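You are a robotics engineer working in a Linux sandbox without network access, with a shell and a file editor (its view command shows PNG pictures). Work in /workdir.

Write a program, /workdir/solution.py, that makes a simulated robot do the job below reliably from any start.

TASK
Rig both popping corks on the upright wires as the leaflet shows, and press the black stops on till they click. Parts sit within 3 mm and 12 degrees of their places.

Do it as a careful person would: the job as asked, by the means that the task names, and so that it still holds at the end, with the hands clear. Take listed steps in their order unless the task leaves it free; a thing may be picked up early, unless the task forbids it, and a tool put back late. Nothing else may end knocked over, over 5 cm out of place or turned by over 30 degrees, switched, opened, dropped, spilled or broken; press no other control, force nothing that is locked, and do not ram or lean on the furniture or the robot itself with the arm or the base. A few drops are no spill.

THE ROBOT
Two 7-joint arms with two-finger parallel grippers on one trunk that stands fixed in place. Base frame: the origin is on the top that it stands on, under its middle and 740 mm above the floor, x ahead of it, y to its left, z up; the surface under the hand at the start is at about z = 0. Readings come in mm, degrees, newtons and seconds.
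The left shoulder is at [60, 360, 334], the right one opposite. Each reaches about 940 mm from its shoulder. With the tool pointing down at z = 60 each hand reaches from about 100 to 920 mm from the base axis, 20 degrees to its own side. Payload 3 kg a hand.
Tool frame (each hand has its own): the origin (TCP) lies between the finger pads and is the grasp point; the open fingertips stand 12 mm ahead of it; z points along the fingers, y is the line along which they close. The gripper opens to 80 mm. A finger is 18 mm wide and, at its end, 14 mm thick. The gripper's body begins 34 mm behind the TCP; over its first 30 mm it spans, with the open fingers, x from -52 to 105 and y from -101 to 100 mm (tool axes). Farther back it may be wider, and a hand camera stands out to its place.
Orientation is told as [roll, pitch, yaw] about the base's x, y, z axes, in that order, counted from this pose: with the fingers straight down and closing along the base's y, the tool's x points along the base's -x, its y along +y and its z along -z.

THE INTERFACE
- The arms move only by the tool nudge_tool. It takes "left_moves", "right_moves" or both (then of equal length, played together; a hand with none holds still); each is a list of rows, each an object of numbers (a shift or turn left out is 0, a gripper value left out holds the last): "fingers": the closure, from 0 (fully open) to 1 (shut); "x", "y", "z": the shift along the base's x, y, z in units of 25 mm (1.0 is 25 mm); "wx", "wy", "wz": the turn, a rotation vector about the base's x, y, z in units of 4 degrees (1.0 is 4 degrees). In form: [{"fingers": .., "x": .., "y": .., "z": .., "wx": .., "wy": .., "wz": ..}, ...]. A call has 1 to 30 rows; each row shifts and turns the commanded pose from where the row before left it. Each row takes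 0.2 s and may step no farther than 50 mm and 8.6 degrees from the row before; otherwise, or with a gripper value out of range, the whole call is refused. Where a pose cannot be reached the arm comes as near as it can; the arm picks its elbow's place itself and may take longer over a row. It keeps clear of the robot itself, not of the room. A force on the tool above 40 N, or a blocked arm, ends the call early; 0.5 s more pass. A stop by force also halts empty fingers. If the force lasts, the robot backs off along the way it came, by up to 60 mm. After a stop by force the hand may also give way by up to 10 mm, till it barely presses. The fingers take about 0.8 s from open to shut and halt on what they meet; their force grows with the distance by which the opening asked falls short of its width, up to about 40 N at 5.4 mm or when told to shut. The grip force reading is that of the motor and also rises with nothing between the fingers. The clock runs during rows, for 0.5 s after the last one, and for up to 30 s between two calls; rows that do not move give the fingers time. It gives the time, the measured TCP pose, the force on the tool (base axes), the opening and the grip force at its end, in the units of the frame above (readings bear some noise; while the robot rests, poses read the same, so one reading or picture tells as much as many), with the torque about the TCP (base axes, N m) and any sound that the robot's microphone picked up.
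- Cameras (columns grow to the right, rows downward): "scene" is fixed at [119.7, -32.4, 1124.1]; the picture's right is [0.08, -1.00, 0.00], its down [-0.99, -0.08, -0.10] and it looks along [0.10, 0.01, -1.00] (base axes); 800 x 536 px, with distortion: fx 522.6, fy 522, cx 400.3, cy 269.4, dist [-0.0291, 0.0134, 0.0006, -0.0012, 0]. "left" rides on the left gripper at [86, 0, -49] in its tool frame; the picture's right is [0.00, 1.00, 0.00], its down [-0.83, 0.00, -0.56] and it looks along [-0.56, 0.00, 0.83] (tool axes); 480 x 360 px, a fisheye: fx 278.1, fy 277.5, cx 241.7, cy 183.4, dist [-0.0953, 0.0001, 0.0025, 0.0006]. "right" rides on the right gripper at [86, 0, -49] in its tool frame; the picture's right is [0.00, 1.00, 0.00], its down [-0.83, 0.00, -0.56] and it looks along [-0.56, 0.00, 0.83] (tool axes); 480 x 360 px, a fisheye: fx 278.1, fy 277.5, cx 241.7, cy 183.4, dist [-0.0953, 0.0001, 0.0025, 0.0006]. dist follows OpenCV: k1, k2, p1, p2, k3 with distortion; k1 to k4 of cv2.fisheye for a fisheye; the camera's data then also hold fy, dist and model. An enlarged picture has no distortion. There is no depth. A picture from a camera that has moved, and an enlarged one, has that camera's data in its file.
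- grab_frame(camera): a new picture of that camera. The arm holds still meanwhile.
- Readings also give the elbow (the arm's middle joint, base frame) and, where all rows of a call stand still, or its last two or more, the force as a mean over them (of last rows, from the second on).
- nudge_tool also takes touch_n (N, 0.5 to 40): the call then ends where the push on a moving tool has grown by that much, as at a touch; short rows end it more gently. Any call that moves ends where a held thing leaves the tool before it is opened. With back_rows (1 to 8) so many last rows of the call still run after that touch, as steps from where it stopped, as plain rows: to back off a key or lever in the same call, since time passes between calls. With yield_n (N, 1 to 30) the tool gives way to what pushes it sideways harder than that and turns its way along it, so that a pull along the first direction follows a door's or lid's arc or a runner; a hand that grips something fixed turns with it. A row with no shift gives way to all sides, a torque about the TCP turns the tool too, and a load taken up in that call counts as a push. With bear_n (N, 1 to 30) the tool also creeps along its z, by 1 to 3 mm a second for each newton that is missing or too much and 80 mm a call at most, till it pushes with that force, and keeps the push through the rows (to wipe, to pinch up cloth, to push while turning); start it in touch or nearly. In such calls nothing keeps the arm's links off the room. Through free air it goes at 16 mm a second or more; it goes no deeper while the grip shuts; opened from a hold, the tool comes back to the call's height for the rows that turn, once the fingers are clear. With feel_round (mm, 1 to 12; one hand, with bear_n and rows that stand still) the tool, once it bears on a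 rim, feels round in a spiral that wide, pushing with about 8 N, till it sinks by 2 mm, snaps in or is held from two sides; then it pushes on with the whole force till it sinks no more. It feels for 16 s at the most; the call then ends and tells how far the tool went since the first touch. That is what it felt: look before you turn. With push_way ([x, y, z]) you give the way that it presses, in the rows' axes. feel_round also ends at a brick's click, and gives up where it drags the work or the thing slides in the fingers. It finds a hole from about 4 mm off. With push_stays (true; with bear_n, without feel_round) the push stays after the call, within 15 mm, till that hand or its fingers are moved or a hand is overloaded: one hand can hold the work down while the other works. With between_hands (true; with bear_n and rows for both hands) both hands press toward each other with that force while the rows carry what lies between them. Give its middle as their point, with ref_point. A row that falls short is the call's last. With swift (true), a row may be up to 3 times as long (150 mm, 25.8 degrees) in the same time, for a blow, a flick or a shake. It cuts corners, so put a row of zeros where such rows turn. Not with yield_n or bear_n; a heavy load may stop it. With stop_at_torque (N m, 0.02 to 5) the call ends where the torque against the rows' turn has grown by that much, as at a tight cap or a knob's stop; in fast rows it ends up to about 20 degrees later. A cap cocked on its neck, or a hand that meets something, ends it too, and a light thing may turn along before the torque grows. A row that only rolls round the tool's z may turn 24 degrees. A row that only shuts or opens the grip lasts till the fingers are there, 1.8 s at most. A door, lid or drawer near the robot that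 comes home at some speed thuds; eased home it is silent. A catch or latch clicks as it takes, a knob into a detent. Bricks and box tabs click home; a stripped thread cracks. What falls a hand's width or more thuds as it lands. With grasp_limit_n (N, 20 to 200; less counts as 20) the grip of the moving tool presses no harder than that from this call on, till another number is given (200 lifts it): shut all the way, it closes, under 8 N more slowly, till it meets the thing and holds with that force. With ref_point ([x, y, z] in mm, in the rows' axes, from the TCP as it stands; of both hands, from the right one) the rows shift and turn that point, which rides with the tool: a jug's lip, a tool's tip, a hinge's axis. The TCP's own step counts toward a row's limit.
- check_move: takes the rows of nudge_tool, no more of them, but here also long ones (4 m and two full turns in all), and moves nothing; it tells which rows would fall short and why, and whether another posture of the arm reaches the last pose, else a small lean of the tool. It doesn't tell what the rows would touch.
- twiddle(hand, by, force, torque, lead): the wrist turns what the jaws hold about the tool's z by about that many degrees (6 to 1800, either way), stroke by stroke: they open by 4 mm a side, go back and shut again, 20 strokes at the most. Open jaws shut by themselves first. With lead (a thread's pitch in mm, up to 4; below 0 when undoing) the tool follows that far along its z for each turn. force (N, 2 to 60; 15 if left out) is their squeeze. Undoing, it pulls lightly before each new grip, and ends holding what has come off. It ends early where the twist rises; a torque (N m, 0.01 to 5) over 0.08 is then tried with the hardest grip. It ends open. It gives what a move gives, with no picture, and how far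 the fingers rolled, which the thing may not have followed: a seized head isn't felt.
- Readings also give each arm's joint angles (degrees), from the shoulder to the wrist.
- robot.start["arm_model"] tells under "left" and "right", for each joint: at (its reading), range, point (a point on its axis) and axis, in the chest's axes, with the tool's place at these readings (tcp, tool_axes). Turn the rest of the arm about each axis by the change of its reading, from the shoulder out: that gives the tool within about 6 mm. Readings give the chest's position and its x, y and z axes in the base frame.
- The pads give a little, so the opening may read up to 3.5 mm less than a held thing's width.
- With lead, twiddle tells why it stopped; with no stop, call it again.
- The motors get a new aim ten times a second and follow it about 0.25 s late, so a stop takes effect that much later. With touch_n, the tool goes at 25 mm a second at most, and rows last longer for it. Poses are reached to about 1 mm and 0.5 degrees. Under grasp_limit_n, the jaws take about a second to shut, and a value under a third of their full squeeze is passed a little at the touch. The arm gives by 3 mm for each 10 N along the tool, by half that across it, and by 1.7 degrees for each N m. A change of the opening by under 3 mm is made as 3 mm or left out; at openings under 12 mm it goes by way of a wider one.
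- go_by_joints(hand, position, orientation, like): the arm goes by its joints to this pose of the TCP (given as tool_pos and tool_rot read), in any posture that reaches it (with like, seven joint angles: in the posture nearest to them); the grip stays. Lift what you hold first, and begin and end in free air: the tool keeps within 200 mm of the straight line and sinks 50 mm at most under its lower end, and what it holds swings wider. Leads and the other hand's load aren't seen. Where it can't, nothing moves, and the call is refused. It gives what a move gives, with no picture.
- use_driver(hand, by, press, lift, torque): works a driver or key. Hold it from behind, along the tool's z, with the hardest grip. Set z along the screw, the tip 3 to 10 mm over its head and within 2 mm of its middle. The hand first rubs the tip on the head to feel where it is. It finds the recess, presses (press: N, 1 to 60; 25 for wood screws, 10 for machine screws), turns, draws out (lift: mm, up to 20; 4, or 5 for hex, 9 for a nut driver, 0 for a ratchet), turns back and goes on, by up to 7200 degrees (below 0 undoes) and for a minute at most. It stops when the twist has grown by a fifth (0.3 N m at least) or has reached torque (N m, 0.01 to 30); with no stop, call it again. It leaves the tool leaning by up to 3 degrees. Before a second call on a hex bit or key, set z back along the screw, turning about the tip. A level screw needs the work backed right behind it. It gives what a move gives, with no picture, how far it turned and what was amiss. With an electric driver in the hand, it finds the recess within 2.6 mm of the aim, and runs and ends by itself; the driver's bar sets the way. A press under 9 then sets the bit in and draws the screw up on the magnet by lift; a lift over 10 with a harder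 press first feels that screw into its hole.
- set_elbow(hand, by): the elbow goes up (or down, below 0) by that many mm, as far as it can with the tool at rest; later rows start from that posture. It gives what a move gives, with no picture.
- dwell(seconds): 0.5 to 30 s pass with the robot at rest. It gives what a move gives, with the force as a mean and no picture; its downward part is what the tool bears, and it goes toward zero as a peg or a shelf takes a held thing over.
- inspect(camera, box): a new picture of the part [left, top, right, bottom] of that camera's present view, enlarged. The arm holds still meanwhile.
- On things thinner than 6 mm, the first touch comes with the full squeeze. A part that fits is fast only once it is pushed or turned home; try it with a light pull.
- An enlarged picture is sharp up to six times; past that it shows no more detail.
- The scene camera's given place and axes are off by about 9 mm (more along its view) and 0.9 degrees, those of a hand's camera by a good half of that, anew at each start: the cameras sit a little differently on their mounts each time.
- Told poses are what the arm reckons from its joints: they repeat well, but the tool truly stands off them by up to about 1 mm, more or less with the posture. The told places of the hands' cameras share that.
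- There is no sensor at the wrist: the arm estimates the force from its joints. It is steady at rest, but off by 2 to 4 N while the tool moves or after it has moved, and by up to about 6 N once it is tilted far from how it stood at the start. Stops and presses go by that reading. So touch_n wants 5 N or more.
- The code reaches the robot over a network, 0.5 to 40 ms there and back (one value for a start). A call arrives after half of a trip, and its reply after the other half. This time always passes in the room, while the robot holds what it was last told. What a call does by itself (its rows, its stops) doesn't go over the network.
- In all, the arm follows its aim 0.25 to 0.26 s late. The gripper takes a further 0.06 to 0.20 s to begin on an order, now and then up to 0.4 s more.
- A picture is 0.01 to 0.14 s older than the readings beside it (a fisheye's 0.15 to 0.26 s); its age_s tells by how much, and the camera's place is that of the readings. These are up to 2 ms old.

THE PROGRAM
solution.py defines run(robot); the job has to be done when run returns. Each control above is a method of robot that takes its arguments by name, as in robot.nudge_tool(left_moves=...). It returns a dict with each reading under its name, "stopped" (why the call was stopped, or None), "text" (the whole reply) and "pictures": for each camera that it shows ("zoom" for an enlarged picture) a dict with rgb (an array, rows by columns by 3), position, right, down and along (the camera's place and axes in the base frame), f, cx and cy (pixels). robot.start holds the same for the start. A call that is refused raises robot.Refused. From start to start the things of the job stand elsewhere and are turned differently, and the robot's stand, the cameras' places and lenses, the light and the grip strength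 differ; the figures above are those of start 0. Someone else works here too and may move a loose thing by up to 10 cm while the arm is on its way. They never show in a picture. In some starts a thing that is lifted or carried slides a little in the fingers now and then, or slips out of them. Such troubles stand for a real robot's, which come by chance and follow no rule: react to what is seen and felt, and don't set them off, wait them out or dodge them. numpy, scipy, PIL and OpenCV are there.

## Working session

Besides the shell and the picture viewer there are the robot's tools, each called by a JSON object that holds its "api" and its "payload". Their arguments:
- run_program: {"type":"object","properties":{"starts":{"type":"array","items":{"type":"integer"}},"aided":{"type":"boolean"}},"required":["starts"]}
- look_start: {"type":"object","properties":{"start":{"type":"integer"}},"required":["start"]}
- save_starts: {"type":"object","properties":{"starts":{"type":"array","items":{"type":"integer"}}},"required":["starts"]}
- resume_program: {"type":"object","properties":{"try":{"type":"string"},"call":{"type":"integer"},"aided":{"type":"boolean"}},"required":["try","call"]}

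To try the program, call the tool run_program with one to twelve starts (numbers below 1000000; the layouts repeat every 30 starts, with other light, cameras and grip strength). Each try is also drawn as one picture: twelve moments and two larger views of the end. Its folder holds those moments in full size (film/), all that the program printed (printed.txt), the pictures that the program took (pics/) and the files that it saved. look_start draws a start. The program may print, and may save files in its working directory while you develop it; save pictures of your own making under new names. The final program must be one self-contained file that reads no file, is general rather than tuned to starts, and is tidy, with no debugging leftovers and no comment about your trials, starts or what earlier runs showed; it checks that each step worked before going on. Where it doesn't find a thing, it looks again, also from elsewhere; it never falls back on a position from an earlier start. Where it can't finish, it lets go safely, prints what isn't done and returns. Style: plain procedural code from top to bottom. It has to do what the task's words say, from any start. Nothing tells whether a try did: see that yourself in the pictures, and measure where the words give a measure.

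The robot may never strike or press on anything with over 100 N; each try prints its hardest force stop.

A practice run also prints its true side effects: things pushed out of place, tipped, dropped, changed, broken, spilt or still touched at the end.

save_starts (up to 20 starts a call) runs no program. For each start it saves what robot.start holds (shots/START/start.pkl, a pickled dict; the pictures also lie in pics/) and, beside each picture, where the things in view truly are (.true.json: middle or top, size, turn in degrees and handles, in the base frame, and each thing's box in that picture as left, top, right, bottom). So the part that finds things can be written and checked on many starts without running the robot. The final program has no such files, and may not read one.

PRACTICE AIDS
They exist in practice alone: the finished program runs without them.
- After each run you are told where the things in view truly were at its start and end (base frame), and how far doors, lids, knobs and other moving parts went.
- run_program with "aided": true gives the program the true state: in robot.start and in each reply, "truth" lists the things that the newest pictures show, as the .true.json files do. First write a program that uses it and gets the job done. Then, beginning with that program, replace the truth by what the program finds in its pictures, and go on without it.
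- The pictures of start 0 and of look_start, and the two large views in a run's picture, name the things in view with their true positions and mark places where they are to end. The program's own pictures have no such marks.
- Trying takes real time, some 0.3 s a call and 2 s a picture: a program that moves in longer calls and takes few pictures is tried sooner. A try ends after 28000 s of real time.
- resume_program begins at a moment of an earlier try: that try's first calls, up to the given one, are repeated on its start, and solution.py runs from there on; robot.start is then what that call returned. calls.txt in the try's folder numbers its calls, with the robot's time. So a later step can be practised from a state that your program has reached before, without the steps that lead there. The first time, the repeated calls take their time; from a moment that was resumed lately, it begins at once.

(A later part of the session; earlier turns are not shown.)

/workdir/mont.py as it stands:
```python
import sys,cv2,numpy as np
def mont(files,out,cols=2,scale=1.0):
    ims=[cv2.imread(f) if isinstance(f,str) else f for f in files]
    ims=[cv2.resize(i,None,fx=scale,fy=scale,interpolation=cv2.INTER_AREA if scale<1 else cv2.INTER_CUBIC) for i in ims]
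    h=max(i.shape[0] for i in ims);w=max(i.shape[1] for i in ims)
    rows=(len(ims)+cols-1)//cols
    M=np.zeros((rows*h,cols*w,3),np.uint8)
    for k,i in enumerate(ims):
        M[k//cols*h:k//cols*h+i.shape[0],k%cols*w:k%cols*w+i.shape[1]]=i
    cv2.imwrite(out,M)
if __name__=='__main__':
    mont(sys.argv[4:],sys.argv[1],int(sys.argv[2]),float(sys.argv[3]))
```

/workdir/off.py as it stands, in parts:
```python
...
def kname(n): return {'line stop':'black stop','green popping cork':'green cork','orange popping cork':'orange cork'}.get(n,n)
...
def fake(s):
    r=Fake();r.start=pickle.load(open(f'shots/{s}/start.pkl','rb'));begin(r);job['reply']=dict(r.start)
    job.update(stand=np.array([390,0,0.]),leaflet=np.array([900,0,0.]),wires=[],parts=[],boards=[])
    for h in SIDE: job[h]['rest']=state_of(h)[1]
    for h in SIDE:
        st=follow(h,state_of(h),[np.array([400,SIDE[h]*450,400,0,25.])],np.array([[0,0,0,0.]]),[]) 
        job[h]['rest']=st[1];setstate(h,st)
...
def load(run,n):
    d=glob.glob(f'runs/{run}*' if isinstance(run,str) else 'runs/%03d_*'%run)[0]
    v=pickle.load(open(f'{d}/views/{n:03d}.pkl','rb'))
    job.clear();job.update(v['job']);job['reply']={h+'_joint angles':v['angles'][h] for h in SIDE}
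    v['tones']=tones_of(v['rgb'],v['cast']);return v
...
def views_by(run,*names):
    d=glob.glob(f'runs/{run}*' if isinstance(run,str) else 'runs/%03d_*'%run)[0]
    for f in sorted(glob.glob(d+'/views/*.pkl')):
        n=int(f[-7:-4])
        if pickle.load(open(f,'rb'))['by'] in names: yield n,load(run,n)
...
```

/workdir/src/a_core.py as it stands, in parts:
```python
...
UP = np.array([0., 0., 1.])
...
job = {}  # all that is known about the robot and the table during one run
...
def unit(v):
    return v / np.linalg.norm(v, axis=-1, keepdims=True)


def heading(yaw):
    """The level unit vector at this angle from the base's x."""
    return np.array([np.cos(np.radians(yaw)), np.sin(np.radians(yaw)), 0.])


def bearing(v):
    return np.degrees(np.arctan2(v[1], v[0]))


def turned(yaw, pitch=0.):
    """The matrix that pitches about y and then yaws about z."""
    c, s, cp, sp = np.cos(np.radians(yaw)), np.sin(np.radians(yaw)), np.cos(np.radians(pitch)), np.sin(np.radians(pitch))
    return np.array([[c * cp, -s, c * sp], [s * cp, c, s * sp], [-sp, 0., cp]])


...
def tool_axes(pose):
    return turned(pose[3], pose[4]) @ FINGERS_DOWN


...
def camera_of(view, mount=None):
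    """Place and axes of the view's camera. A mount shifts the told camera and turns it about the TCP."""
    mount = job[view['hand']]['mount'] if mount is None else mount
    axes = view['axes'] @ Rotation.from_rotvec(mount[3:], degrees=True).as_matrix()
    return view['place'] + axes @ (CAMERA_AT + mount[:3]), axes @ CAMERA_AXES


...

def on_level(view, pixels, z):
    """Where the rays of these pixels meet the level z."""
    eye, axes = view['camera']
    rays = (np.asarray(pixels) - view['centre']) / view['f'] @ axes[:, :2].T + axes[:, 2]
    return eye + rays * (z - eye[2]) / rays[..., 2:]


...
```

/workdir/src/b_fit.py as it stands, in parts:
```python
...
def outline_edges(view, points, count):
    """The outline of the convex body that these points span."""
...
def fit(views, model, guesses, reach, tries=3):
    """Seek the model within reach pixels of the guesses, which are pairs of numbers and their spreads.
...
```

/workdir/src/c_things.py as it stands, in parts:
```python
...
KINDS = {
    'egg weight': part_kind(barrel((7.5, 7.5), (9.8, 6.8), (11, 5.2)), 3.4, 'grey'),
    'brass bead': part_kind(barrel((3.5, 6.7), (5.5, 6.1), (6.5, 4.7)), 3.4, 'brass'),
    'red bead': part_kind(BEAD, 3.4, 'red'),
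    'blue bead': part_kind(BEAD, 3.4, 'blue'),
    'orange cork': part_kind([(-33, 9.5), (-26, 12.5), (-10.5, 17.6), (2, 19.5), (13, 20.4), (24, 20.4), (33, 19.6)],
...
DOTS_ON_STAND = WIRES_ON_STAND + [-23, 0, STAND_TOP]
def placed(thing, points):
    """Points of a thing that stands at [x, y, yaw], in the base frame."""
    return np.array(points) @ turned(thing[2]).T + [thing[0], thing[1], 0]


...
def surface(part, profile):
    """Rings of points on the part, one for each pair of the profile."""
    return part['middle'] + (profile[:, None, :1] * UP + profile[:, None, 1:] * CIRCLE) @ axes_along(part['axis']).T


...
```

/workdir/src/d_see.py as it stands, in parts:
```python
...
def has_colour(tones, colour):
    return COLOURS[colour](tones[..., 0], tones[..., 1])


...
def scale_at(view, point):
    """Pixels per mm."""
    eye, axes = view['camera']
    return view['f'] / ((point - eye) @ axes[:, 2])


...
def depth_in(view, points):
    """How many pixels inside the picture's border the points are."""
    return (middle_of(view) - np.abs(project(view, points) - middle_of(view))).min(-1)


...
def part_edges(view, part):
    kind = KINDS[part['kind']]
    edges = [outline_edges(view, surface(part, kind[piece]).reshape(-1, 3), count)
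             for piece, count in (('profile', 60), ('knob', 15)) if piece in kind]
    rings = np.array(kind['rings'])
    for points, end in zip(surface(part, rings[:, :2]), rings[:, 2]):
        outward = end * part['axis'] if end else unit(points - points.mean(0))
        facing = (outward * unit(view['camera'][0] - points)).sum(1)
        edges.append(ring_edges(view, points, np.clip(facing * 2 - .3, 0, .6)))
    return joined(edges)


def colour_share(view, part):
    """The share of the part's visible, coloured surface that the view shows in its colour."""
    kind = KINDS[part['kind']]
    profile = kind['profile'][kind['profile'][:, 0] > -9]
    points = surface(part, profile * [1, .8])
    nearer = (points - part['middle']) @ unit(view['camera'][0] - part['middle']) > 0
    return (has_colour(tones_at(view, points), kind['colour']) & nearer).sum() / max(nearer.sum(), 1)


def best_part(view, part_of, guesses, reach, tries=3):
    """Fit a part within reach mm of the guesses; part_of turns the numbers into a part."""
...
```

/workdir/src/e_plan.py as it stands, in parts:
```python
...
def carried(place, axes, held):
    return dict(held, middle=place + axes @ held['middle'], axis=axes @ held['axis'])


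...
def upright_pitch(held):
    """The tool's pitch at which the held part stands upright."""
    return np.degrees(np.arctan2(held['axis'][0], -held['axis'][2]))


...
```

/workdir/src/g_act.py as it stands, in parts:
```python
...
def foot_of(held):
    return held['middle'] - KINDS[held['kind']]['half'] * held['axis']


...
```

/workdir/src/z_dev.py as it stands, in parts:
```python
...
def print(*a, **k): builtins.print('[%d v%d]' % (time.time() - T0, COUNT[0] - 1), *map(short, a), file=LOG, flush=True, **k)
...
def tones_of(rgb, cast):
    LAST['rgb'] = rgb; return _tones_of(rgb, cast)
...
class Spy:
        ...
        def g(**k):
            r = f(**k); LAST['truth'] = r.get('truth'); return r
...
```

View /workdir/v/x.png

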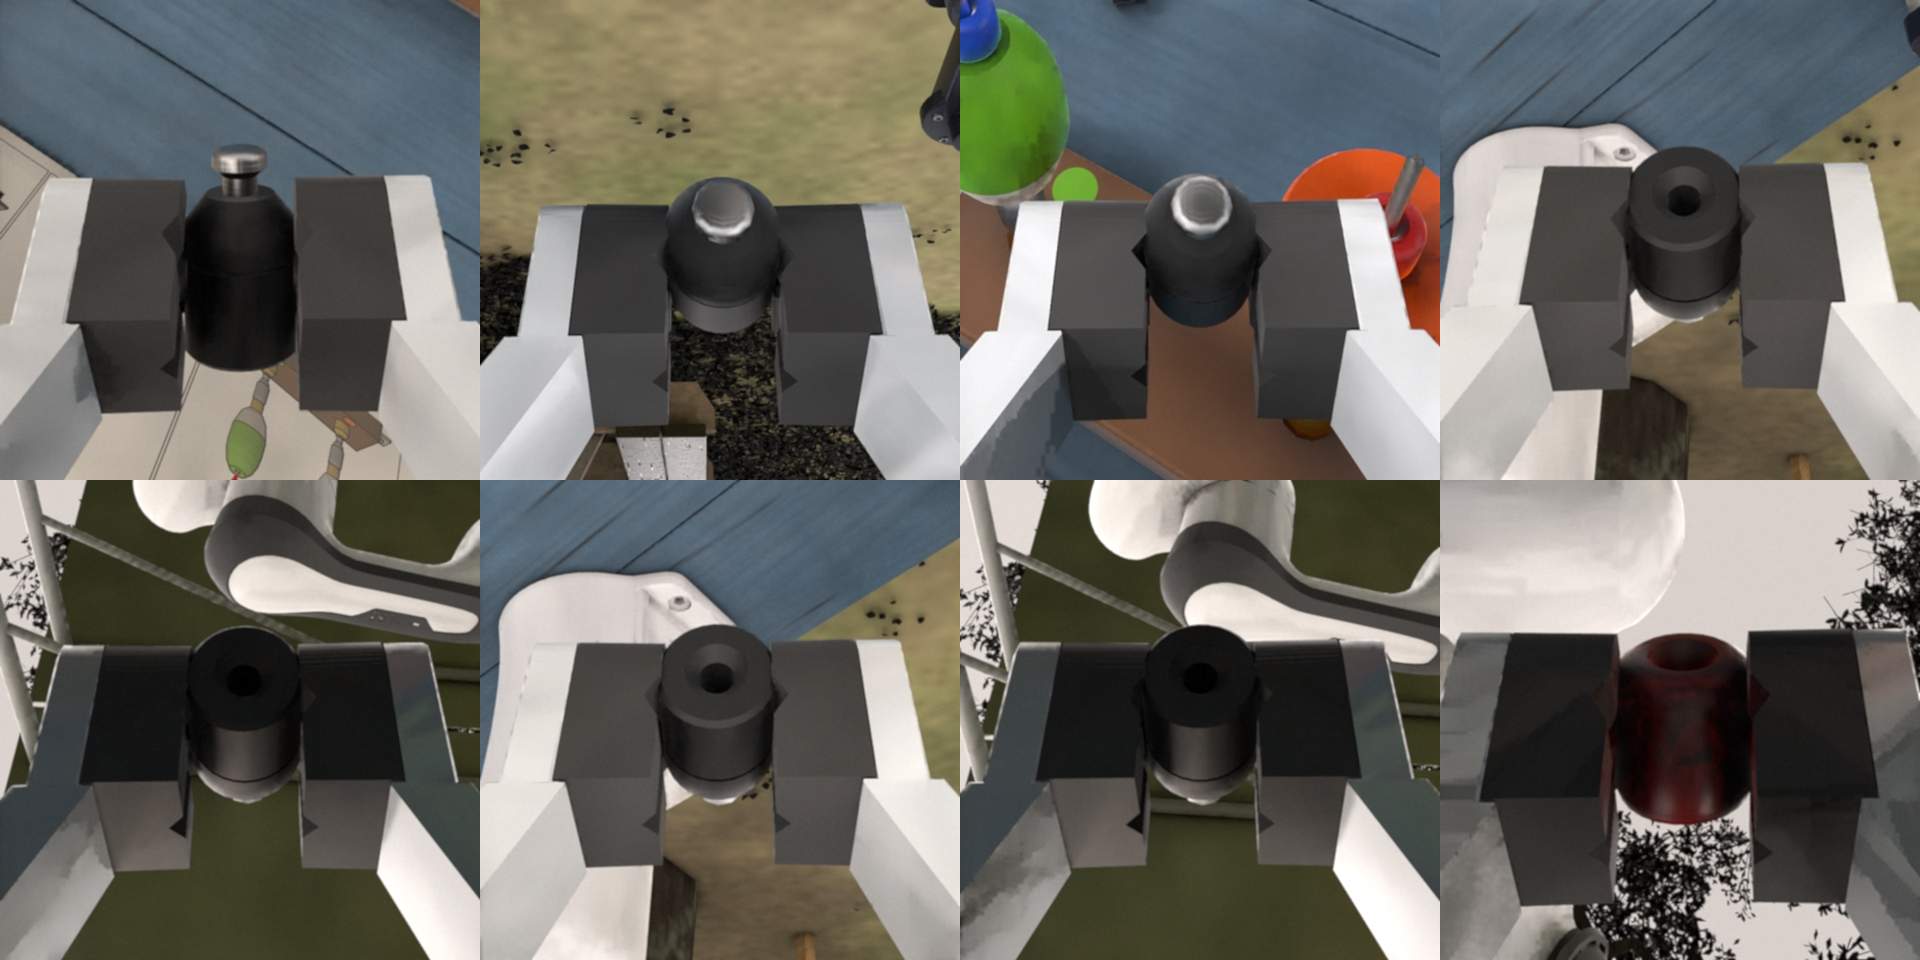

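```bash
cd /workdir && python - <<'E'
import re
p='src/d_see.py';s=open(p).read()
s=s.replace('''    kind = KINDS[part['kind']]
    edges = [outline_edges(view, surface(part, kind[piece]).reshape(-1, 3), count)
             for piece, count in (('profile', 60), ('knob', 15)) if piece in kind]
    rings = np.array(kind['rings'])
''','''    kind = KINDS[part['kind']]
    edges, rings = [outline_edges(view, surface(part, kind['profile']).reshape(-1, 3), 60)], np.array(kind['rings'])
    if 'knob' in kind:
        pixels, normals, weights = outline_edges(view, surface(part, kind['knob']).reshape(-1, 3), 15)
        edges.append((pixels, normals, weights * (part['axis'] @ unit(view['camera'][0] - part['middle']) > -.75)))
''')
s=s.replace('''def colour_share(''','''def held_edges(view, part):
    """The edges of a part in the fingers, but for those that the pads cover."""
    pixels, normals, weights = part_edges(view, part)
    points = view['camera'][0] + rays_of(view, pixels) * view['f'] / scale_at(view, part['middle'])
    return pixels, normals, weights * (np.abs((points - view['place']) @ view['axes'][:, 1]) < view['width'] / 2 - .4)


def colour_share(''')
open(p,'w').write(s)
p='src/a_core.py';s=open(p).read()
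s=s.replace('''def on_level(view, pixels, z):
    """Where the rays of these pixels meet the level z."""
    eye, axes = view['camera']
    rays = (np.asarray(pixels) - view['centre']) / view['f'] @ axes[:, :2].T + axes[:, 2]
''','''def rays_of(view, pixels):
    axes = view['camera'][1]
    return (np.asarray(pixels) - view['centre']) / view['f'] @ axes[:, :2].T + axes[:, 2]


def on_level(view, pixels, z):
    """Where the rays of these pixels meet the level z."""
    eye, rays = view['camera'][0], rays_of(view, pixels)
''')
open(p,'w').write(s)
E
cat > t19.py <<'E'
exec(open('off.py').read())
import sys
rng=np.random.default_rng(0)
def held_fit(view,held,S=1.,T=6):
    def part_of(n): return dict(held,middle=np.array([n[0],0,n[1]]),axis=turned(0,n[2])[:,2])
    def model(view,n): return held_edges(view,carried(view['place'],view['axes'],part_of(n)))
    before=np.array([held['middle'][0],held['middle'][2],np.degrees(np.arctan2(held['axis'][0],held['axis'][2]))])
    sc=scale_at(view,view['place'])
    a=fit([view],model,[(before,[.3,.3,.8])],1.5*sc)[0]
    b=fit([view],model,[(before+[0,0,t],[S,S,T]) for t in range(-45,46,15)],9*sc)[0]
    return (a[0],part_of(a[1])),(b[0],part_of(b[1]))
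def lateral(h,true):
    a=true['axis'];d=foot_of(h)-foot_of(true);return d[0]*a[2]-d[2]*a[0], np.degrees(np.arcsin(np.cross(h['axis'],a)[1]))
if __name__=='__main__':
  for run in ['016_start1','016_start2','016_start3','016_start4']:
    first=None
    for n,v in views_by(run,'see_held'):
        h=job['grasp']['held'];g=job['grasp']
        key=tuple(g['pose'])
        if first is None or first[0]!=key: first=(key,dict(h))
        h=first[1]
        q=[(np.array(t['centre'],float)-v['place'])@v['axes'] for t in v['truth'] if 'centre' in t];q=min(q,key=np.linalg.norm)
        true=dict(h,middle=q)
        (sa,a),(sb,b)=held_fit(v,h)
        line='%s %3d %-6s p%4d prior %5.1f | still %.2f %5.1f %5.1f | slid %.2f %5.1f %5.1f'%(run[-1],n,h['kind'][:6],upright_pitch(h),lateral(h,true)[0],sa,*lateral(a,true),sb,*lateral(b,true))
        down=-UP@tool_axes(g['pose'])
        for d,t in ((3,0),(6,0),(2,20)):
            h2=dict(h,middle=h['middle']-d*down,axis=turned(0,t)@h['axis'])
            (sa,a),(sb,b)=held_fit(v,h2)
            line+=' || %4.1f: %.2f %4.1f  %.2f %4.1f %3.0f'%(lateral(h2,true)[0],sa,lateral(a,true)[0],sb,*lateral(b,true))
        print(line,flush=True)
E
OMP_NUM_THREADS=1 python t19.py
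```

```text
1  34 egg we p  19 prior   0.8 | still 0.97   0.6  -0.5 | slid 1.04   0.2  -0.4 ||  0.8: -0.38  0.8  1.01 -0.3   0 ||  0.8: -0.38  0.8  0.49 -1.6   2 || -3.0: -0.02 -3.1  1.05 -0.1   0
1  37 egg we p  19 prior   1.1 | still 0.79   1.0  -0.3 | slid 0.87   0.5  -0.3 ||  1.1: -0.21  0.9  0.89 -0.0   0 ||  1.1: -0.33  1.1  0.46 -1.2   2 || -2.6: 0.02 -2.7  0.89  0.1   0
1  49 egg we p  19 prior   1.4 | still 0.73   1.2  -0.0 | slid 0.92   0.6  -0.2 ||  1.4: -0.38  1.4  0.93  0.1   0 ||  1.4: -0.41  1.4  0.43 -1.2   2 || -2.3: -0.03 -2.4  0.94  0.2   0
1  52 egg we p  19 prior   1.7 | still 0.75   1.5  -0.2 | slid 0.85   1.0  -0.3 ||  1.7: -0.40  1.7  0.90  0.4   1 ||  1.7: -0.31  1.7  0.46 -0.9   2 || -2.0: 0.06 -2.1  0.92  0.6   0
1  57 brass  p  39 prior  -0.9 | still 1.21  -0.5  -0.5 | slid 1.23   1.4   6.7 || -0.9: 1.21 -1.5  1.19 -1.3  -2 || -0.9: 0.42 -2.1  1.18 -1.7   0 || -3.2: 0.40 -2.7  1.20 -0.2   2
1  60 brass  p  39 prior  -0.2 | still 1.20   0.0  -1.0 | slid 1.19  -0.4  -3.0 || -0.2: 1.23 -0.8  1.23 -0.7  -1 || -0.2: 0.55 -1.5  1.10 -0.9   1 || -2.5: 0.48 -2.0  1.23 -0.6  -1
1  65 brass  p  40 prior  -0.1 | still 1.09   0.2  -0.4 | slid 1.24   1.7   6.5 || -0.1: 1.18 -0.9  1.19 -0.9  -2 || -0.1: 0.43 -0.2  1.17 -1.2   0 || -2.3: 0.39 -2.1  1.22  1.0   5
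2  34 egg we p  39 prior  -0.0 | still 0.97  -0.2  -0.5 | slid 0.98  -0.3  -0.6 || -0.0: 0.74 -0.8  0.95 -0.6   0 || -0.0: -0.21 -0.5  0.60 -1.1   4 || -3.8: -0.13 -2.9  0.97 -0.5   0
2  37 egg we p  39 prior  -0.3 | still 0.69  -0.3  -0.1 | slid 0.79  -0.6  -0.5 || -0.3: 0.55 -1.0  0.76 -1.1  -0 || -0.3: -0.04 -0.2  0.32 -5.0  -7 || -4.0: -0.19 -3.7  0.25  6.5  26
2  42 egg we p  19 prior   0.1 | still 1.03  -0.1  -0.1 | slid 1.03  -0.2  -0.3 ||  0.1: -0.29  0.1  0.79 -0.8   1 ||  0.1: -0.26  0.1  0.31 -2.2   3 || -3.7: -0.01 -3.8  0.92 -0.5   0
2  45 egg we p  19 prior  -0.8 | still 1.06  -0.9  -0.1 | slid 1.04  -1.1  -0.2 || -0.8: -0.18 -1.0  0.97 -1.5   0 || -0.8: -0.27 -0.8  0.52 -2.5   2 || -4.5: 0.03 -4.5  1.00 -1.4   0
2  50 brass  p  40 prior  -0.1 | still 1.17   0.1  -0.4 | slid 1.24   1.0   2.6 || -0.1: 1.13 -0.9  1.20  0.8   5 || -0.1: 0.48 -0.3  1.09 -1.3  -2 || -2.3: 0.38 -2.1  1.21  0.8   4
2  53 brass  p  40 prior   0.2 | still 1.21   0.1  -0.7 | slid 1.21  -0.3  -3.3 ||  0.2: 1.07 -0.7  1.19 -0.5  -2 ||  0.2: 0.39  0.7  1.03 -0.9  -1 || -2.1: 0.46 -2.0  1.22 -0.5  -3
2  54 brass  p  40 prior  -0.4 | still 0.96  -0.3  -0.1 | slid 1.12  -1.0  -3.7 || -0.4: 0.99 -1.3  1.12 -1.2  -3 || -0.4: 0.30 -0.0  0.98 -1.6  -2 || -2.6: 0.28 -2.5  1.14 -1.1  -3
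2  55 brass  p  40 prior  -0.1 | still 0.96  -0.1  -0.2 | slid 1.19  -0.7  -3.3 || -0.1: 1.12 -1.0  1.20 -0.9  -2 || -0.1: 0.27  0.4  1.06 -1.2   0 || -2.3: 0.34 -2.2  1.20 -0.8  -3
2  60 brass  p  39 prior   0.3 | still 0.98   0.6   0.2 | slid 1.14   1.4   4.9 ||  0.3: 1.02 -0.6  1.04 -0.7  -3 ||  0.3: 0.32 -0.0  0.89 -1.2  -1 || -1.9: 0.29 -1.9  1.13  0.9   4
2  63 brass  p  39 prior  -0.2 | still 1.13  -0.2  -0.6 | slid 1.21  -0.9  -3.4 || -0.2: 1.15 -1.1  1.25 -1.0  -2 || -0.2: 0.23 -0.2  1.11 -1.4  -2 || -2.5: 0.45 -2.3  1.25 -0.8  -2
2  68 orange p  39 prior   0.2 | still 1.08   0.1  -1.1 | slid 1.12  -0.1  -1.1 ||  0.2: 0.81  0.2  1.09 -0.1  -1 ||  0.2: 0.69  0.6  0.74  0.6   1 || -11.1: -0.18 -11.1  1.11 -0.2  -1
2  71 orange p  39 prior   0.4 | still 1.20   0.2  -1.0 | slid 1.22   0.1  -1.0 ||  0.4: 1.01  0.8  1.18  0.1  -1 ||  0.4: 0.67  0.6  0.86  6.4   9 || -10.9: -0.03 -10.7  1.22 -0.3  -1
2  76 green  p  40 prior  -0.6 | still 1.14  -0.6  -0.4 | slid 1.21  -0.5  -0.7 || -0.6: 0.35 -0.6  1.18 -0.5  -0 || -0.6: 0.00 -0.9  0.34  5.8  13 || -11.9: -0.54 -11.9  1.20 -0.6  -1
2  79 green  p  40 prior  -1.1 | still 0.94  -0.9  -0.1 | slid 1.04  -1.1  -0.9 || -1.1: 0.54 -0.7  0.96 -0.8  -0 || -1.1: -0.00 -1.3  0.14 -2.0   2 || -12.4: -0.39 -12.7  0.51 -3.4  -2
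3  34 egg we p  39 prior   1.0 | still 1.12   0.4   0.0 | slid 1.13   0.3   0.2 ||  1.0: 0.82 -0.1  1.08 -0.0   1 ||  1.0: -0.21  0.9  0.61 -0.6   2 || -2.8: -0.27 -2.2  1.11  0.1   0
3  37 egg we p  39 prior   0.5 | still 0.86   0.1   0.3 | slid 0.92  -0.2   0.0 ||  0.5: 0.59 -0.5  0.90 -0.5   1 ||  0.5: -0.22  0.5  0.67 -3.0  -3 || -3.2: -0.19 -3.6  0.66 -2.4  -4
3  42 egg we p  39 prior   0.3 | still 1.06  -0.2   0.1 | slid 1.07  -0.2   0.2 ||  0.3: 0.13 -0.6  0.92 -0.6   1 ||  0.3: -0.21  0.2  0.42 -3.5  -4 || -3.4: -0.36 -3.4  1.01 -0.5   1
3  45 egg we p  39 prior   0.2 | still 1.06  -0.3   0.1 | slid 1.08  -0.3   0.0 ||  0.2: 0.38 -0.7  0.97 -0.7   1 ||  0.2: -0.19  0.1  0.42 -1.3   3 || -3.5: -0.39 -3.5  1.04 -0.6   0
3  53 brass  p  39 prior   0.7 | still 1.11   0.2   0.8 | slid 1.20   1.0   3.6 ||  0.7: 1.01 -0.7  1.25  0.7   6 ||  0.7: 0.35  0.2  0.95 -0.2   7 || -1.5: 0.30 -1.5  1.23  0.7   5
3  56 brass  p  39 prior   0.4 | still 1.03  -0.3  -0.2 | slid 1.16  -0.8  -3.1 ||  0.4: 1.25 -1.1  1.21 -1.1  -1 ||  0.4: 0.42 -0.0  1.19 -1.3   1 || -1.8: 0.43 -2.3  1.19 -1.0  -3
3  79 brass  p  89 prior   0.4 | still 1.27   0.2   0.3 | slid 1.28   0.3   0.6 ||  3.4: -0.05  3.3  1.31  0.6   0 ||  6.4: -0.12  6.3  1.32  1.0  -0 ||  0.2: 0.45 -0.9  1.30  0.5   0
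3  82 brass  p  89 prior   0.6 | still 1.41   0.9   0.2 | slid 1.41   1.0   0.5 ||  3.6: 1.38  1.9  1.41  1.2   0 ||  6.6: 0.03  6.5  1.41  1.5  -0 ||  0.4: 0.53 -0.1  1.41  1.1   0
3  87 orange p  39 prior  -0.3 | still 1.15  -0.5  -1.4 | slid 1.15  -0.6  -1.5 || -0.3: 0.84 -0.2  1.14 -0.6  -1 || -0.3: 0.73  0.2  0.81  0.6   1 || -11.6: -0.25 -11.6  1.15 -0.7  -1
3  90 orange p  39 prior  -0.1 | still 1.27  -0.4  -1.6 | slid 1.26  -0.7  -1.9 || -0.1: 1.07  0.6  1.29 -0.7  -2 || -0.1: 0.72  0.3  0.94  5.6   7 || -11.4: -0.08 -11.2  1.28 -0.8  -2
3  95 green  p  40 prior  -0.1 | still 1.21  -0.2  -0.1 | slid 1.25  -0.3  -0.5 || -0.1: 0.63 -0.0  1.21 -0.3  -0 || -0.1: 0.03 -0.5  0.82  0.1   2 || -11.4: -0.45 -11.4  1.23 -0.4  -0
3  98 green  p  40 prior   0.5 | still 1.10   0.4  -0.1 | slid 1.13   0.4  -0.3 ||  0.5: 0.47  0.6  1.05  0.4  -0 ||  0.5: 0.04  0.1  0.64  0.9   2 || -10.7: -0.44 -10.8  0.89  1.0   2
3 103 red be p -59 prior  -0.1 | still 1.20   0.5   0.1 | slid 1.25   0.3  -0.2 || -3.1: 0.23 -3.3  1.27 -0.4  -0 || -6.1: 0.32 -5.9  0.86 -1.9  13 || -4.4: 0.07 -3.8  1.28 -0.2  -0
3 106 red be p -59 prior  -0.7 | still 1.35  -0.0   0.1 | slid 1.37  -0.1  -0.4 || -3.7: 0.21 -3.9  1.36 -0.6  -0 || -6.7: 0.29 -6.4  0.94 -5.2   2 || -5.0: 0.19 -5.4  1.37 -0.5  -1
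3 111 blue b p  40 prior  -0.6 | still 1.23  -0.6  -0.2 | slid 1.16  -0.8  -2.8 || -0.6: 1.20 -1.2  1.25 -1.0   0 || -0.6: 0.46 -1.7  1.04 -1.4   2 || -3.0: 0.43 -2.6  1.26 -0.9   1
3 114 blue b p  40 prior  -0.7 | still 1.27  -0.7  -0.1 | slid 1.28  -0.8  -0.1 || -0.7: 1.23 -1.3  1.26 -1.1   0 || -0.7: 0.58 -1.9  1.16 -1.5   1 || -3.1: 0.33 -4.1  1.29 -1.0  -0
3 119 black  p 130 prior  -0.0 | still 0.68   0.0   0.2 | slid 0.68   0.5   6.5 ||  3.0: 0.46  2.9  0.60  1.3  -2 ||  6.0: 0.22  5.9  0.51  2.7 -12 || -1.8: 0.47 -1.8  0.67  0.9   4
3 120 black  p 130 prior  -0.1 | still 0.68  -0.0   0.2 | slid 0.68   0.3   6.5 ||  2.9: 0.44  2.8  0.59  1.3  -2 ||  5.9: 0.20  5.8  0.51  2.6 -12 || -1.9: 0.48 -1.9  0.67  0.8   4
3 124 black  p  74 prior  -0.8 | still 0.87  -0.7   0.3 | slid 0.90  -0.8   1.0 ||  2.2: 0.12  2.1  0.87 -0.6   0 ||  5.2: 0.24  5.3  0.81 -0.3  -1 || -2.5: 0.32 -2.2  0.89 -0.7   1
3 127 black  p  74 prior   0.4 | still 0.91   0.4   0.1 | slid 0.92   0.2   0.4 ||  3.4: 0.06  3.3  0.91  0.4  -0 ||  6.4: 0.08  6.4  0.89  0.7  -1 || -1.3: 0.34 -1.1  0.92  0.4   0
3 132 black  p -89 prior  -0.6 | still 0.73  -0.6   0.0 | slid 0.77  -0.2   1.9 || -3.6: -0.17 -3.6  0.68 -0.7   2 || -6.6: -0.41 -6.5  0.61 -3.3  -6 || -6.3: 0.07 -5.7  0.73 -0.6   2
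3 135 black  p -89 prior  -0.6 | still 0.77  -0.8  -0.0 | slid 0.81  -0.1   2.3 || -3.6: -0.37 -3.4  0.81 -0.6   2 || -6.6: -0.39 -6.6  0.62 -1.7   0 || -6.3: 0.23 -5.7  0.77 -0.7   1
3 136 black  p -89 prior  -0.2 | still 0.75  -0.4   0.1 | slid 0.84   0.2   2.4 || -3.2: -0.33 -3.1  0.80 -0.5   2 || -6.2: -0.36 -6.2  0.74 -1.1   1 || -6.0: 0.21 -5.3  0.80 -0.2   2
3 140 black  p -89 prior   0.0 | still 0.72   0.0   0.2 | slid 0.76  -0.7  -1.9 || -3.0: -0.22 -2.8  0.68 -1.6  -4 || -6.0: -0.38 -6.1  0.60 -2.6  -6 || -5.8: -0.00 -5.2  0.68  0.2   2
3 143 black  p -89 prior   0.2 | still 0.85   0.2   0.2 | slid 0.86   0.9   3.2 || -2.8: -0.10 -2.5  0.81  0.4   3 || -5.8: -0.35 -5.8  0.59 -0.3   3 || -5.5: 0.01 -5.8  0.57 -7.2 -66
4  34 egg we p  39 prior   0.6 | still 0.98   0.2  -0.2 | slid 0.97   0.0   0.0 ||  0.6: 0.59 -0.4  0.94 -0.2   1 ||  0.6: -0.04  0.4  0.57 -0.7   5 || -3.2: -0.26 -2.7  0.96 -0.1   0
4  37 egg we p  39 prior   0.9 | still 0.82   0.6  -0.1 | slid 0.86   0.4  -0.2 ||  0.9: 0.50  0.0  0.83  0.1   0 ||  0.9: -0.04  0.7  0.43 -4.4  -7 || -2.9: -0.16 -3.2  0.49 -9.9 -64
```

```bash
cd /workdir && cat > t20.py <<'E'
exec(open('off.py').read())
for run in ['016_start1','016_start3']:
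    for n,v in views_by(run,'glance_at','hover','survey'):
        for t in v['truth'] or []:
            k=kname(t['name'])
            if 'bead' in k and t['tilt']>60 and t['centre'][2]<20 and 'wires' in job:
                p=np.array(t['centre'],float)
                v['camera']=camera_of(v)
                if depth_in(v,p)<20: continue
                def part_of(numbers): return {'kind': k, 'middle': numbers[:3], 'axis': turned(*numbers[3:])[:, 2]}
                r=[best_part(v,part_of,[([*p[:2],KINDS[k]['radius'],y,90],[8,8,.3,15,.5])],8) for y in range(0,180,30)]
                up=best_part(v,part_of,[([*p[:2],KINDS[k]['half'],0,0],[8,8,.3,.01,.01])],8)
                ray=unit(v['camera'][0]-p)
                print(run[-1],n,v['by'][:5],k[:4],'yaw',t['yaw'],'obl %2.0f az %4.0f px %.1f'%(np.degrees(np.arccos(ray[2])),bearing(ray)%180,scale_at(v,p)),' '.join('%3.0f:%.2f'%(bearing(q['axis'])%180,q['score']) for q in r),'up %.2f'%up['score'])
E
OMP_NUM_THREADS=1 python t20.py; python - <<'E'
import json
for t in json.load(open('/workdir/shots/3/pics/000_scene.true.json'))['things']: print({k:v for k,v in t.items() if k!='box'})
E
head -14 runs/016_start3/log.txt >/dev/null; grep '^{' runs/016_start3/log.txt | head -20
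```

```text
1 81 surve bras yaw 62.0 obl 15 az  134 px 1.7 162:1.06  50:1.03  61:1.04  71:1.03 139:1.06 151:1.06 up 1.08
1 82 surve bras yaw 62.0 obl 14 az  128 px 1.9 161:1.05  51:1.03  61:1.03  70:1.03 141:1.06 151:1.05 up 1.02
1 83 surve bras yaw 62.0 obl 15 az   54 px 1.8 157:1.04  54:1.07  63:1.07  70:1.06 145:1.03 151:1.04 up 0.93
1 84 surve bras yaw 62.0 obl 15 az   47 px 1.7 158:1.04  52:1.07  64:1.07  71:1.06 144:1.04 153:1.04 up 0.95
1 86 glanc bras yaw 62.0 obl 21 az  179 px 1.7 161:1.05  49:1.06  65:1.03  75:1.03 138:1.06 151:1.05 up 1.01
1 87 glanc bras yaw 62.0 obl 21 az  179 px 4.2 156:1.08  49:0.81  69:0.89  74:0.85 148:1.07 152:1.09 up 0.91
1 88 hover bras yaw 62.0 obl  7 az  148 px 8.4 153:1.00  58:0.97  61:1.01  64:1.00 151:1.00 152:0.99 up 0.77
1 89 hover bras yaw 62.0 obl 49 az   61 px 8.3 152:1.02  10:0.41  62:0.63  80:0.42 150:1.01 151:1.02 up 0.64
1 90 hover bras yaw 62.0 obl  2 az    6 px 8.3 153:1.02  60:1.02  63:1.02  63:1.02 151:1.02 153:1.02 up 0.74
1 91 hover bras yaw 62.0 obl 49 az   63 px 8.4 153:1.02  39:0.38  63:0.64  82:0.37 150:1.01 152:1.02 up 0.66
1 92 hover bras yaw 62.0 obl  8 az  143 px 8.4 153:0.99  58:0.92  61:0.99  65:0.96 151:0.99 152:0.99 up 0.78
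3 50 glanc red  yaw -85.0 obl 36 az  139 px 1.5   4:1.09  13:1.08  72:0.93  90:1.03 106:1.04 172:1.06 up 0.97
3 62 surve bras yaw -176.0 obl  9 az  124 px 1.7   3:1.04  12:1.03  83:1.03  93:1.04 101:1.04 171:1.03 up 0.95
3 65 surve bras yaw -176.0 obl 14 az   69 px 1.7   2:1.03  10:1.03  78:1.06  91:1.05 103:1.05 167:1.00 up 1.01
3 71 surve red  yaw -85.0 obl  3 az  160 px 1.7   2:1.04  10:1.04  83:1.02  94:1.04 101:1.03 175:1.03 up 0.96
3 76 glanc bras yaw -176.0 obl 21 az    1 px 1.7   1:1.10  12:1.09  84:1.04  93:1.04  99:1.04 169:1.07 up 0.98
3 77 glanc bras yaw -176.0 obl 21 az    1 px 3.9   2:0.91   7:0.92  89:1.03  93:1.03  94:1.03 179:0.90 up 0.80
3 78 hover bras yaw -176.0 obl 38 az   95 px 8.3   5:0.70  21:0.62  70:0.71  93:1.21  94:1.21 158:0.59 up 0.85
3 100 glanc red  yaw -85.0 obl 20 az  180 px 1.7   4:1.09  10:1.08  77:0.94  94:1.02 104:1.02 174:1.08 up 0.95
3 101 glanc red  yaw -85.0 obl 20 az  180 px 4.1   4:1.09   8:1.08  81:0.86  93:0.96  97:0.85 178:1.06 up 0.71
3 102 hover red  yaw -85.0 obl  8 az    2 px 8.2   5:1.03   7:1.03  65:0.44  94:1.02  98:0.99 177:0.96 up 0.69
{'name': 'egg weight', 'centre': [429.0, 395.0, 21.0], 'size': [15.0, 15.0, 22.0], 'yaw': -125.0, 'tilt': 0, 'foot_top_z': [10.0, 32.0]}
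{'name': 'brass bead', 'centre': [208.0, -178.0, 7.0], 'size': [14.0, 14.0, 13.0], 'yaw': 67.0, 'tilt': 0, 'foot_top_z': [0.0, 13.0]}
{'name': 'orange popping cork', 'centre': [515.0, -168.0, 43.0], 'size': [40.0, 38.0, 66.0], 'yaw': -92.0, 'tilt': 0, 'foot_top_z': [10.0, 76.0]}
{'name': 'red bead', 'centre': [318.0, -260.0, 6.0], 'size': [14.0, 14.0, 14.0], 'yaw': -85.0, 'tilt': 90, 'foot_top_z': [-3.0, 16.0]}
{'name': 'brass bead', 'centre': [345.0, 231.0, 17.0], 'size': [14.0, 14.0, 13.0], 'yaw': -119.0, 'tilt': 0, 'foot_top_z': [10.0, 23.0]}
{'name': 'green popping cork', 'centre': [496.0, 337.0, 43.0], 'size': [38.0, 36.0, 66.0], 'yaw': 8.0, 'tilt': 0, 'foot_top_z': [10.0, 76.0]}
{'name': 'blue bead', 'centre': [240.0, 59.0, 7.0], 'size': [14.0, 14.0, 14.0], 'yaw': -158.0, 'tilt': 0, 'foot_top_z': [0.0, 14.0]}
{'name': 'line stop', 'centre': [272.0, -44.0, 7.0], 'size': [13.0, 13.0, 22.0], 'yaw': 133.0, 'tilt': 90, 'foot_top_z': [0.0, 13.0]}
{'name': 'line stop', 'centre': [459.0, -30.0, 7.0], 'size': [13.0, 13.0, 22.0], 'yaw': -148.0, 'tilt': 90, 'foot_top_z': [0.0, 13.0]}
{'name': 'cork leaflet', 'centre': [689.0, -62.0, 133.0], 'size': [420.0, 193.0, 265.0], 'yaw': -91.0, 'tilt': 0, 'foot_top_z': [0.0, 265.0]}
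{'name': 'cork peg board', 'centre': [403.0, 321.0, 9.0], 'size': [150.0, 200.0, 18.0], 'yaw': -75.0, 'tilt': 0, 'foot_top_z': [0.0, 18.0]}
{'name': 'bead peg board', 'centre': [431.0, -208.0, 9.0], 'size': [150.0, 200.0, 18.0], 'yaw': -90.0, 'tilt': 0, 'foot_top_z': [0.0, 18.0]}
{orange cork [ 517.36 -169.56   42.96] [-0.  0.  1.] 1.43}
{green cork [496.24 337.63  42.97] [-0. -0.  1.] 1.31}
{brass bead [345.5  231.65  16.5 ] [-0. -0.  1.] 1.22}
{brass bead [ 208.05 -178.88    6.49] [0. 0. 1.] 1.20}
{blue bead [239.34  59.06   6.99] [0. 0. 1.] 1.20}
{egg weight [429.39 395.38  21.  ] [-0. -0.  1.] 1.08}
{red bead [ 318.8  -260.54    7.  ] [1.   0.06 0.  ] 1.04}
{egg weight [123.8   43.42  11.  ] [ 0. -0.  1.] 0.81}
{black stop [272.08 -43.58   6.45] [-0.7   0.72  0.  ] 0.76}
{black stop [460.28 -30.06   6.45] [-0.84 -0.55  0.  ] 0.73}
```

```bash
cd /workdir && cat > lay.py <<'E'
exec(open('off.py').read())
import json
def layout(s):
    d={}
    for c in ['scene','left','right']:
        for t in json.load(open(f'shots/{s}/pics/000_{c}.true.json'))['things']: d[(t['name'],tuple(t['centre']))]=t
    fake(s);job['parts']=[];job['boards']=[];job['stand']=None
    for t in d.values():
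        k=kname(t['name']);c=np.array(t['centre'],float)
        if k in KINDS:
            if t['tilt']<30: ax=UP;c[2]=KINDS[k]['half']+t['foot_top_z'][0]
            else: ax=turned(t['yaw']+90*('bead' in k),KINDS[k]['tilt'])[:,2]
            job['parts'].append({'kind':k,'middle':c,'axis':ax,'score':1})
        elif 'leaflet' in k: job['leaflet']=np.r_[(c-94*heading(t['yaw']+90))[:2],t['yaw']+90]
        elif 'board' in k: job['boards'].append(np.r_[c[:2],t['yaw']+90])
        elif 'stand' in k: job['stand']=np.r_[c[:2],0]
        else: print('?',t)
    return d
if __name__=='__main__':
    for s in range(30):
        d=layout(s);print(s,len(job['parts']),len(job['boards']),job['stand'],job['leaflet'])
E
OMP_NUM_THREADS=1 python lay.py | cut -c1-200
```

```text
0 10 2 None [575.36  72.81   5.  ]
1 10 1 None [ 518.06 -123.28    2.  ]
2 10 1 None [ 564.43 -209.32   10.  ]
3 9 2 None [595.01 -60.36  -1.  ]
4 10 2 None [523.36  -8.81  -5.  ]
5 10 1 None [585.36 -59.19   5.  ]
6 9 2 None [530.51  92.83  -6.  ]
7 10 2 None [543.06  43.72   2.  ]
8 10 2 None [ 559.13 -127.92    3.  ]
9 10 2 None [561.06 -30.72  -2.  ]
10 8 1 None [478.01 -82.36  -1.  ]
11 10 1 None [541.01  20.64  -1.  ]
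12 10 1 None [588.06 138.72   2.  ]
13 10 1 None [544. -42.   0.]
14 10 1 None [ 559. -124.    0.]
15 8 1 None [568.51  13.83  -6.  ]
16 10 1 None [560.13 104.08   3.  ]
17 10 0 None [446.43  37.68  10.  ]
18 10 0 None [428.06  35.72   2.  ]
19 9 1 None [557.23  84.44   4.  ]
20 10 2 None [ 534.36 -131.81   -5.  ]
21 10 0 None [ 595.06 -188.28    2.  ]
22 10 1 None [483.13 -45.08  -3.  ]
23 10 1 None [ 549.06 -138.72   -2.  ]
24 10 2 None [577.01 122.64  -1.  ]
25 10 2 None [585.06 -31.72  -2.  ]
26 10 2 None [583.36  60.81   5.  ]
27 10 1 None [586.06 -62.28   2.  ]
28 10 2 None [566.13  83.92  -3.  ]
29 10 2 None [549. 140.   0.]
```

```bash
cd /workdir && cat > t21.py <<'E'
exec(open('lay.py').read().split("if __name__")[0])
ims=[];ST={}
for s in range(30):
    d=layout(s);P=pickle.load(open(f'shots/{s}/start.pkl','rb'))['pictures']['scene']
    K=np.array([[P['f'],0,P['cx']],[0,P['fy'],P['cy']],[0,0,1]]);R=np.array([P['right'],P['down'],P['along']]);D=np.array(P['dist'])
    def pr(X): return cv2.projectPoints(((np.array(X,float).reshape(-1,3)-P['position'])@R.T),np.zeros(3),np.zeros(3),K,D)[0][:,0]
    T=[t for t in json.load(open(f'shots/{s}/pics/000_scene.true.json'))['things'] if kname(t['name']) in KINDS]
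    off=np.median([np.array(t['box']).reshape(2,2).mean(0)-pr(t['centre'])[0] for t in T],0)
    tn=tones_of(P['rgb'],0);best=[]
    for x in range(240,441,50):
        for y in range(-210,191,50):
            st=np.array([x,y,0.]);q=pr(placed(st,DOTS_ON_STAND))+off
            sc=0
            for (u,w),c in zip(q,('orange','green')):
                u,w=int(round(u)),int(round(w));sc+=has_colour(tn[w-4:w+5,u-4:u+5],c).mean()
            best.append((sc,x,y))
    best.sort(reverse=True);ST[s]=best[0][1:];print(s,np.round(best[0],2),np.round(best[1][0],2),end='; ')
pickle.dump(ST,open('v/stands.pkl','wb'))
E
OMP_NUM_THREADS=1 python t21.py
```

```text
0 [  1.36 390.   -10.  ] 0.01; 1 [  1.84 340.   -60.  ] 1.0; 2 [   1.  240. -160.] 0.88; 3 [  0.94 390.    40.  ] 0.0; 4 [  0.88 390.   -60.  ] 0.02; 5 [  0.96 390.   -10.  ] 0.07; Traceback (most recent call last):
  File "/workdir/t21.py", line 8, in <module>
    off=np.median([np.array(t['box']).reshape(2,2).mean(0)-pr(t['centre'])[0] for t in T],0)
                            ~^^^^^^^
KeyError: 'box'
```

```bash
cd /workdir && sed -i "s/if kname(t\['name'\]) in KINDS\]/if kname(t['name']) in KINDS and 'box' in t]/; s/print(s,np.round(best\[0\],2),np.round(best\[1\]\[0\],2),end='; ')/print(s,np.round(best[0],1),np.round(best[1],1),job['leaflet'],[b[:2] for b in job['boards']])/" t21.py && OMP_NUM_THREADS=1 python t21.py | sed 's/array//g; s/  */ /g'
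```

```text
0 [ 1.4 390. -10. ] [ 0. 340. -160.] [575.36 72.81 5. ] [([380., 225.]), ([ 380., -245.])]
1 [ 1.8 340. -60. ] [ 1. 440. -60.] [ 518.06 -123.28 2. ] [([ 330., -295.])]
2 [ 1. 240. -160.] [ 0.9 390. -60. ] [ 564.43 -209.32 10. ] [([473., 159.])]
3 [ 0.9 390. 40. ] [ 0. 440. 190.] [595.01 -60.36 -1. ] [([403., 321.]), ([ 431., -208.])]
4 [ 0.9 390. -60. ] [ 0. 440. -210.] [523.36 -8.81 -5. ] [([ 384., -272.]), ([273., 151.])]
5 [ 1. 390. -10.] [ 0.1 390. -160. ] [585.36 -59.19 5. ] [([ 380., -245.])]
6 [ 0.2 340. 40. ] [ 0. 440. -60.] [530.51 92.83 -6. ] [([355., 245.]), ([ 330., -195.])]
7 [ 0.9 340. 40. ] [ 0.1 440. -10. ] [543.06 43.72 2. ] [([330., 275.]), ([ 330., -195.])]
8 [ 1.3 390. -60. ] [ 1. 390. -10.] [ 559.13 -127.92 3. ] [([380., 175.]), ([ 395., -315.])]
9 [ 1.4 390. 40. ] [ 0. 440. 190.] [561.06 -30.72 -2. ] [([343., 314.]), ([ 381., -205.])]
10 [ 1. 440. -210.] [ 0.9 290. -10. ] [478.01 -82.36 -1. ] [([ 280., -245.])]
11 [ 0.8 340. 40. ] [ 0.1 290. -210. ] [541.01 20.64 -1. ] [([292., 225.])]
12 [ 1.2 390. 90. ] [ 1. 340. -110.] [588.06 138.72 2. ] [([380., 325.])]
13 [ 1. 290. -10.] [ 1. 290. 40.] [544. -42. 0.] [([317., 274.])]
14 [ 1.2 390. -110. ] [ 0.1 440. 190. ] [ 559. -124. 0.] [([ 416., -374.])]
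15 [ 1. 340. 190.] [ 1. 340. 140.] [568.51 13.83 -6. ] [([380., 275.])]
16 [ 0.9 390. 40. ] [ 0. 440. 90.] [560.13 104.08 3. ] [([380., 275.])]
17 [ 1.6 290. 40. ] [ 0.5 390. -210. ] [446.43 37.68 10. ] []
18 [ 1.7 290. 40. ] [ 0.6 290. 190. ] [428.06 35.72 2. ] []
19 [ 0.9 390. 40. ] [ 0.5 390. 190. ] [557.23 84.44 4. ] [([372., 270.])]
20 [ 1.8 340. -110. ] [ 0.4 290. 40. ] [ 534.36 -131.81 -5. ] [([ 322., -362.]), ([330., 115.])]
21 [ 1.4 390. -60. ] [ 0.1 390. -110. ] [ 595.06 -188.28 2. ] []
22 [ 1.2 290. -110. ] [ 0. 440. 190.] [483.13 -45.08 -3. ] [([ 290., -395.])]
23 [ 0. 240. -60.] [ 0. 240. -160.] [ 549.06 -138.72 -2. ] [([ 371., -308.])]
24 [ 1. 390. 90.] [ 0. 440. 190.] [577.01 122.64 -1. ] [([380., 325.]), ([ 305., -148.])]
25 [ 1.2 390. 40. ] [ 1. 340. -60.] [585.06 -31.72 -2. ] [([332., 310.]), ([ 315., -224.])]
26 [ 1.4 390. -60. ] [ 0. 440. -10.] [583.36 60.81 5. ] [([415., 152.]), ([ 380., -295.])]
27 [ 1.3 390. -60. ] [ 1. 340. 90.] [586.06 -62.28 2. ] [([380., 175.])]
28 [ 0.8 390. -10. ] [ 0.8 390. -160. ] [566.13 83.92 -3. ] [([380., 225.]), ([ 380., -245.])]
29 [ 0.9 340. 40. ] [ 0.8 240. -60. ] [549. 140. 0.] [([352., 244.]), ([ 330., -195.])]/workdir/t21.py:15: RuntimeWarning: Mean of empty slice.
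  u,w=int(round(u)),int(round(w));sc+=has_colour(tn[w-4:w+5,u-4:u+5],c).mean()
numpy/_core/_methods.py:144: RuntimeWarning: invalid value encountered in scalar divide
  ret = ret.dtype.type(ret / rcount)
```

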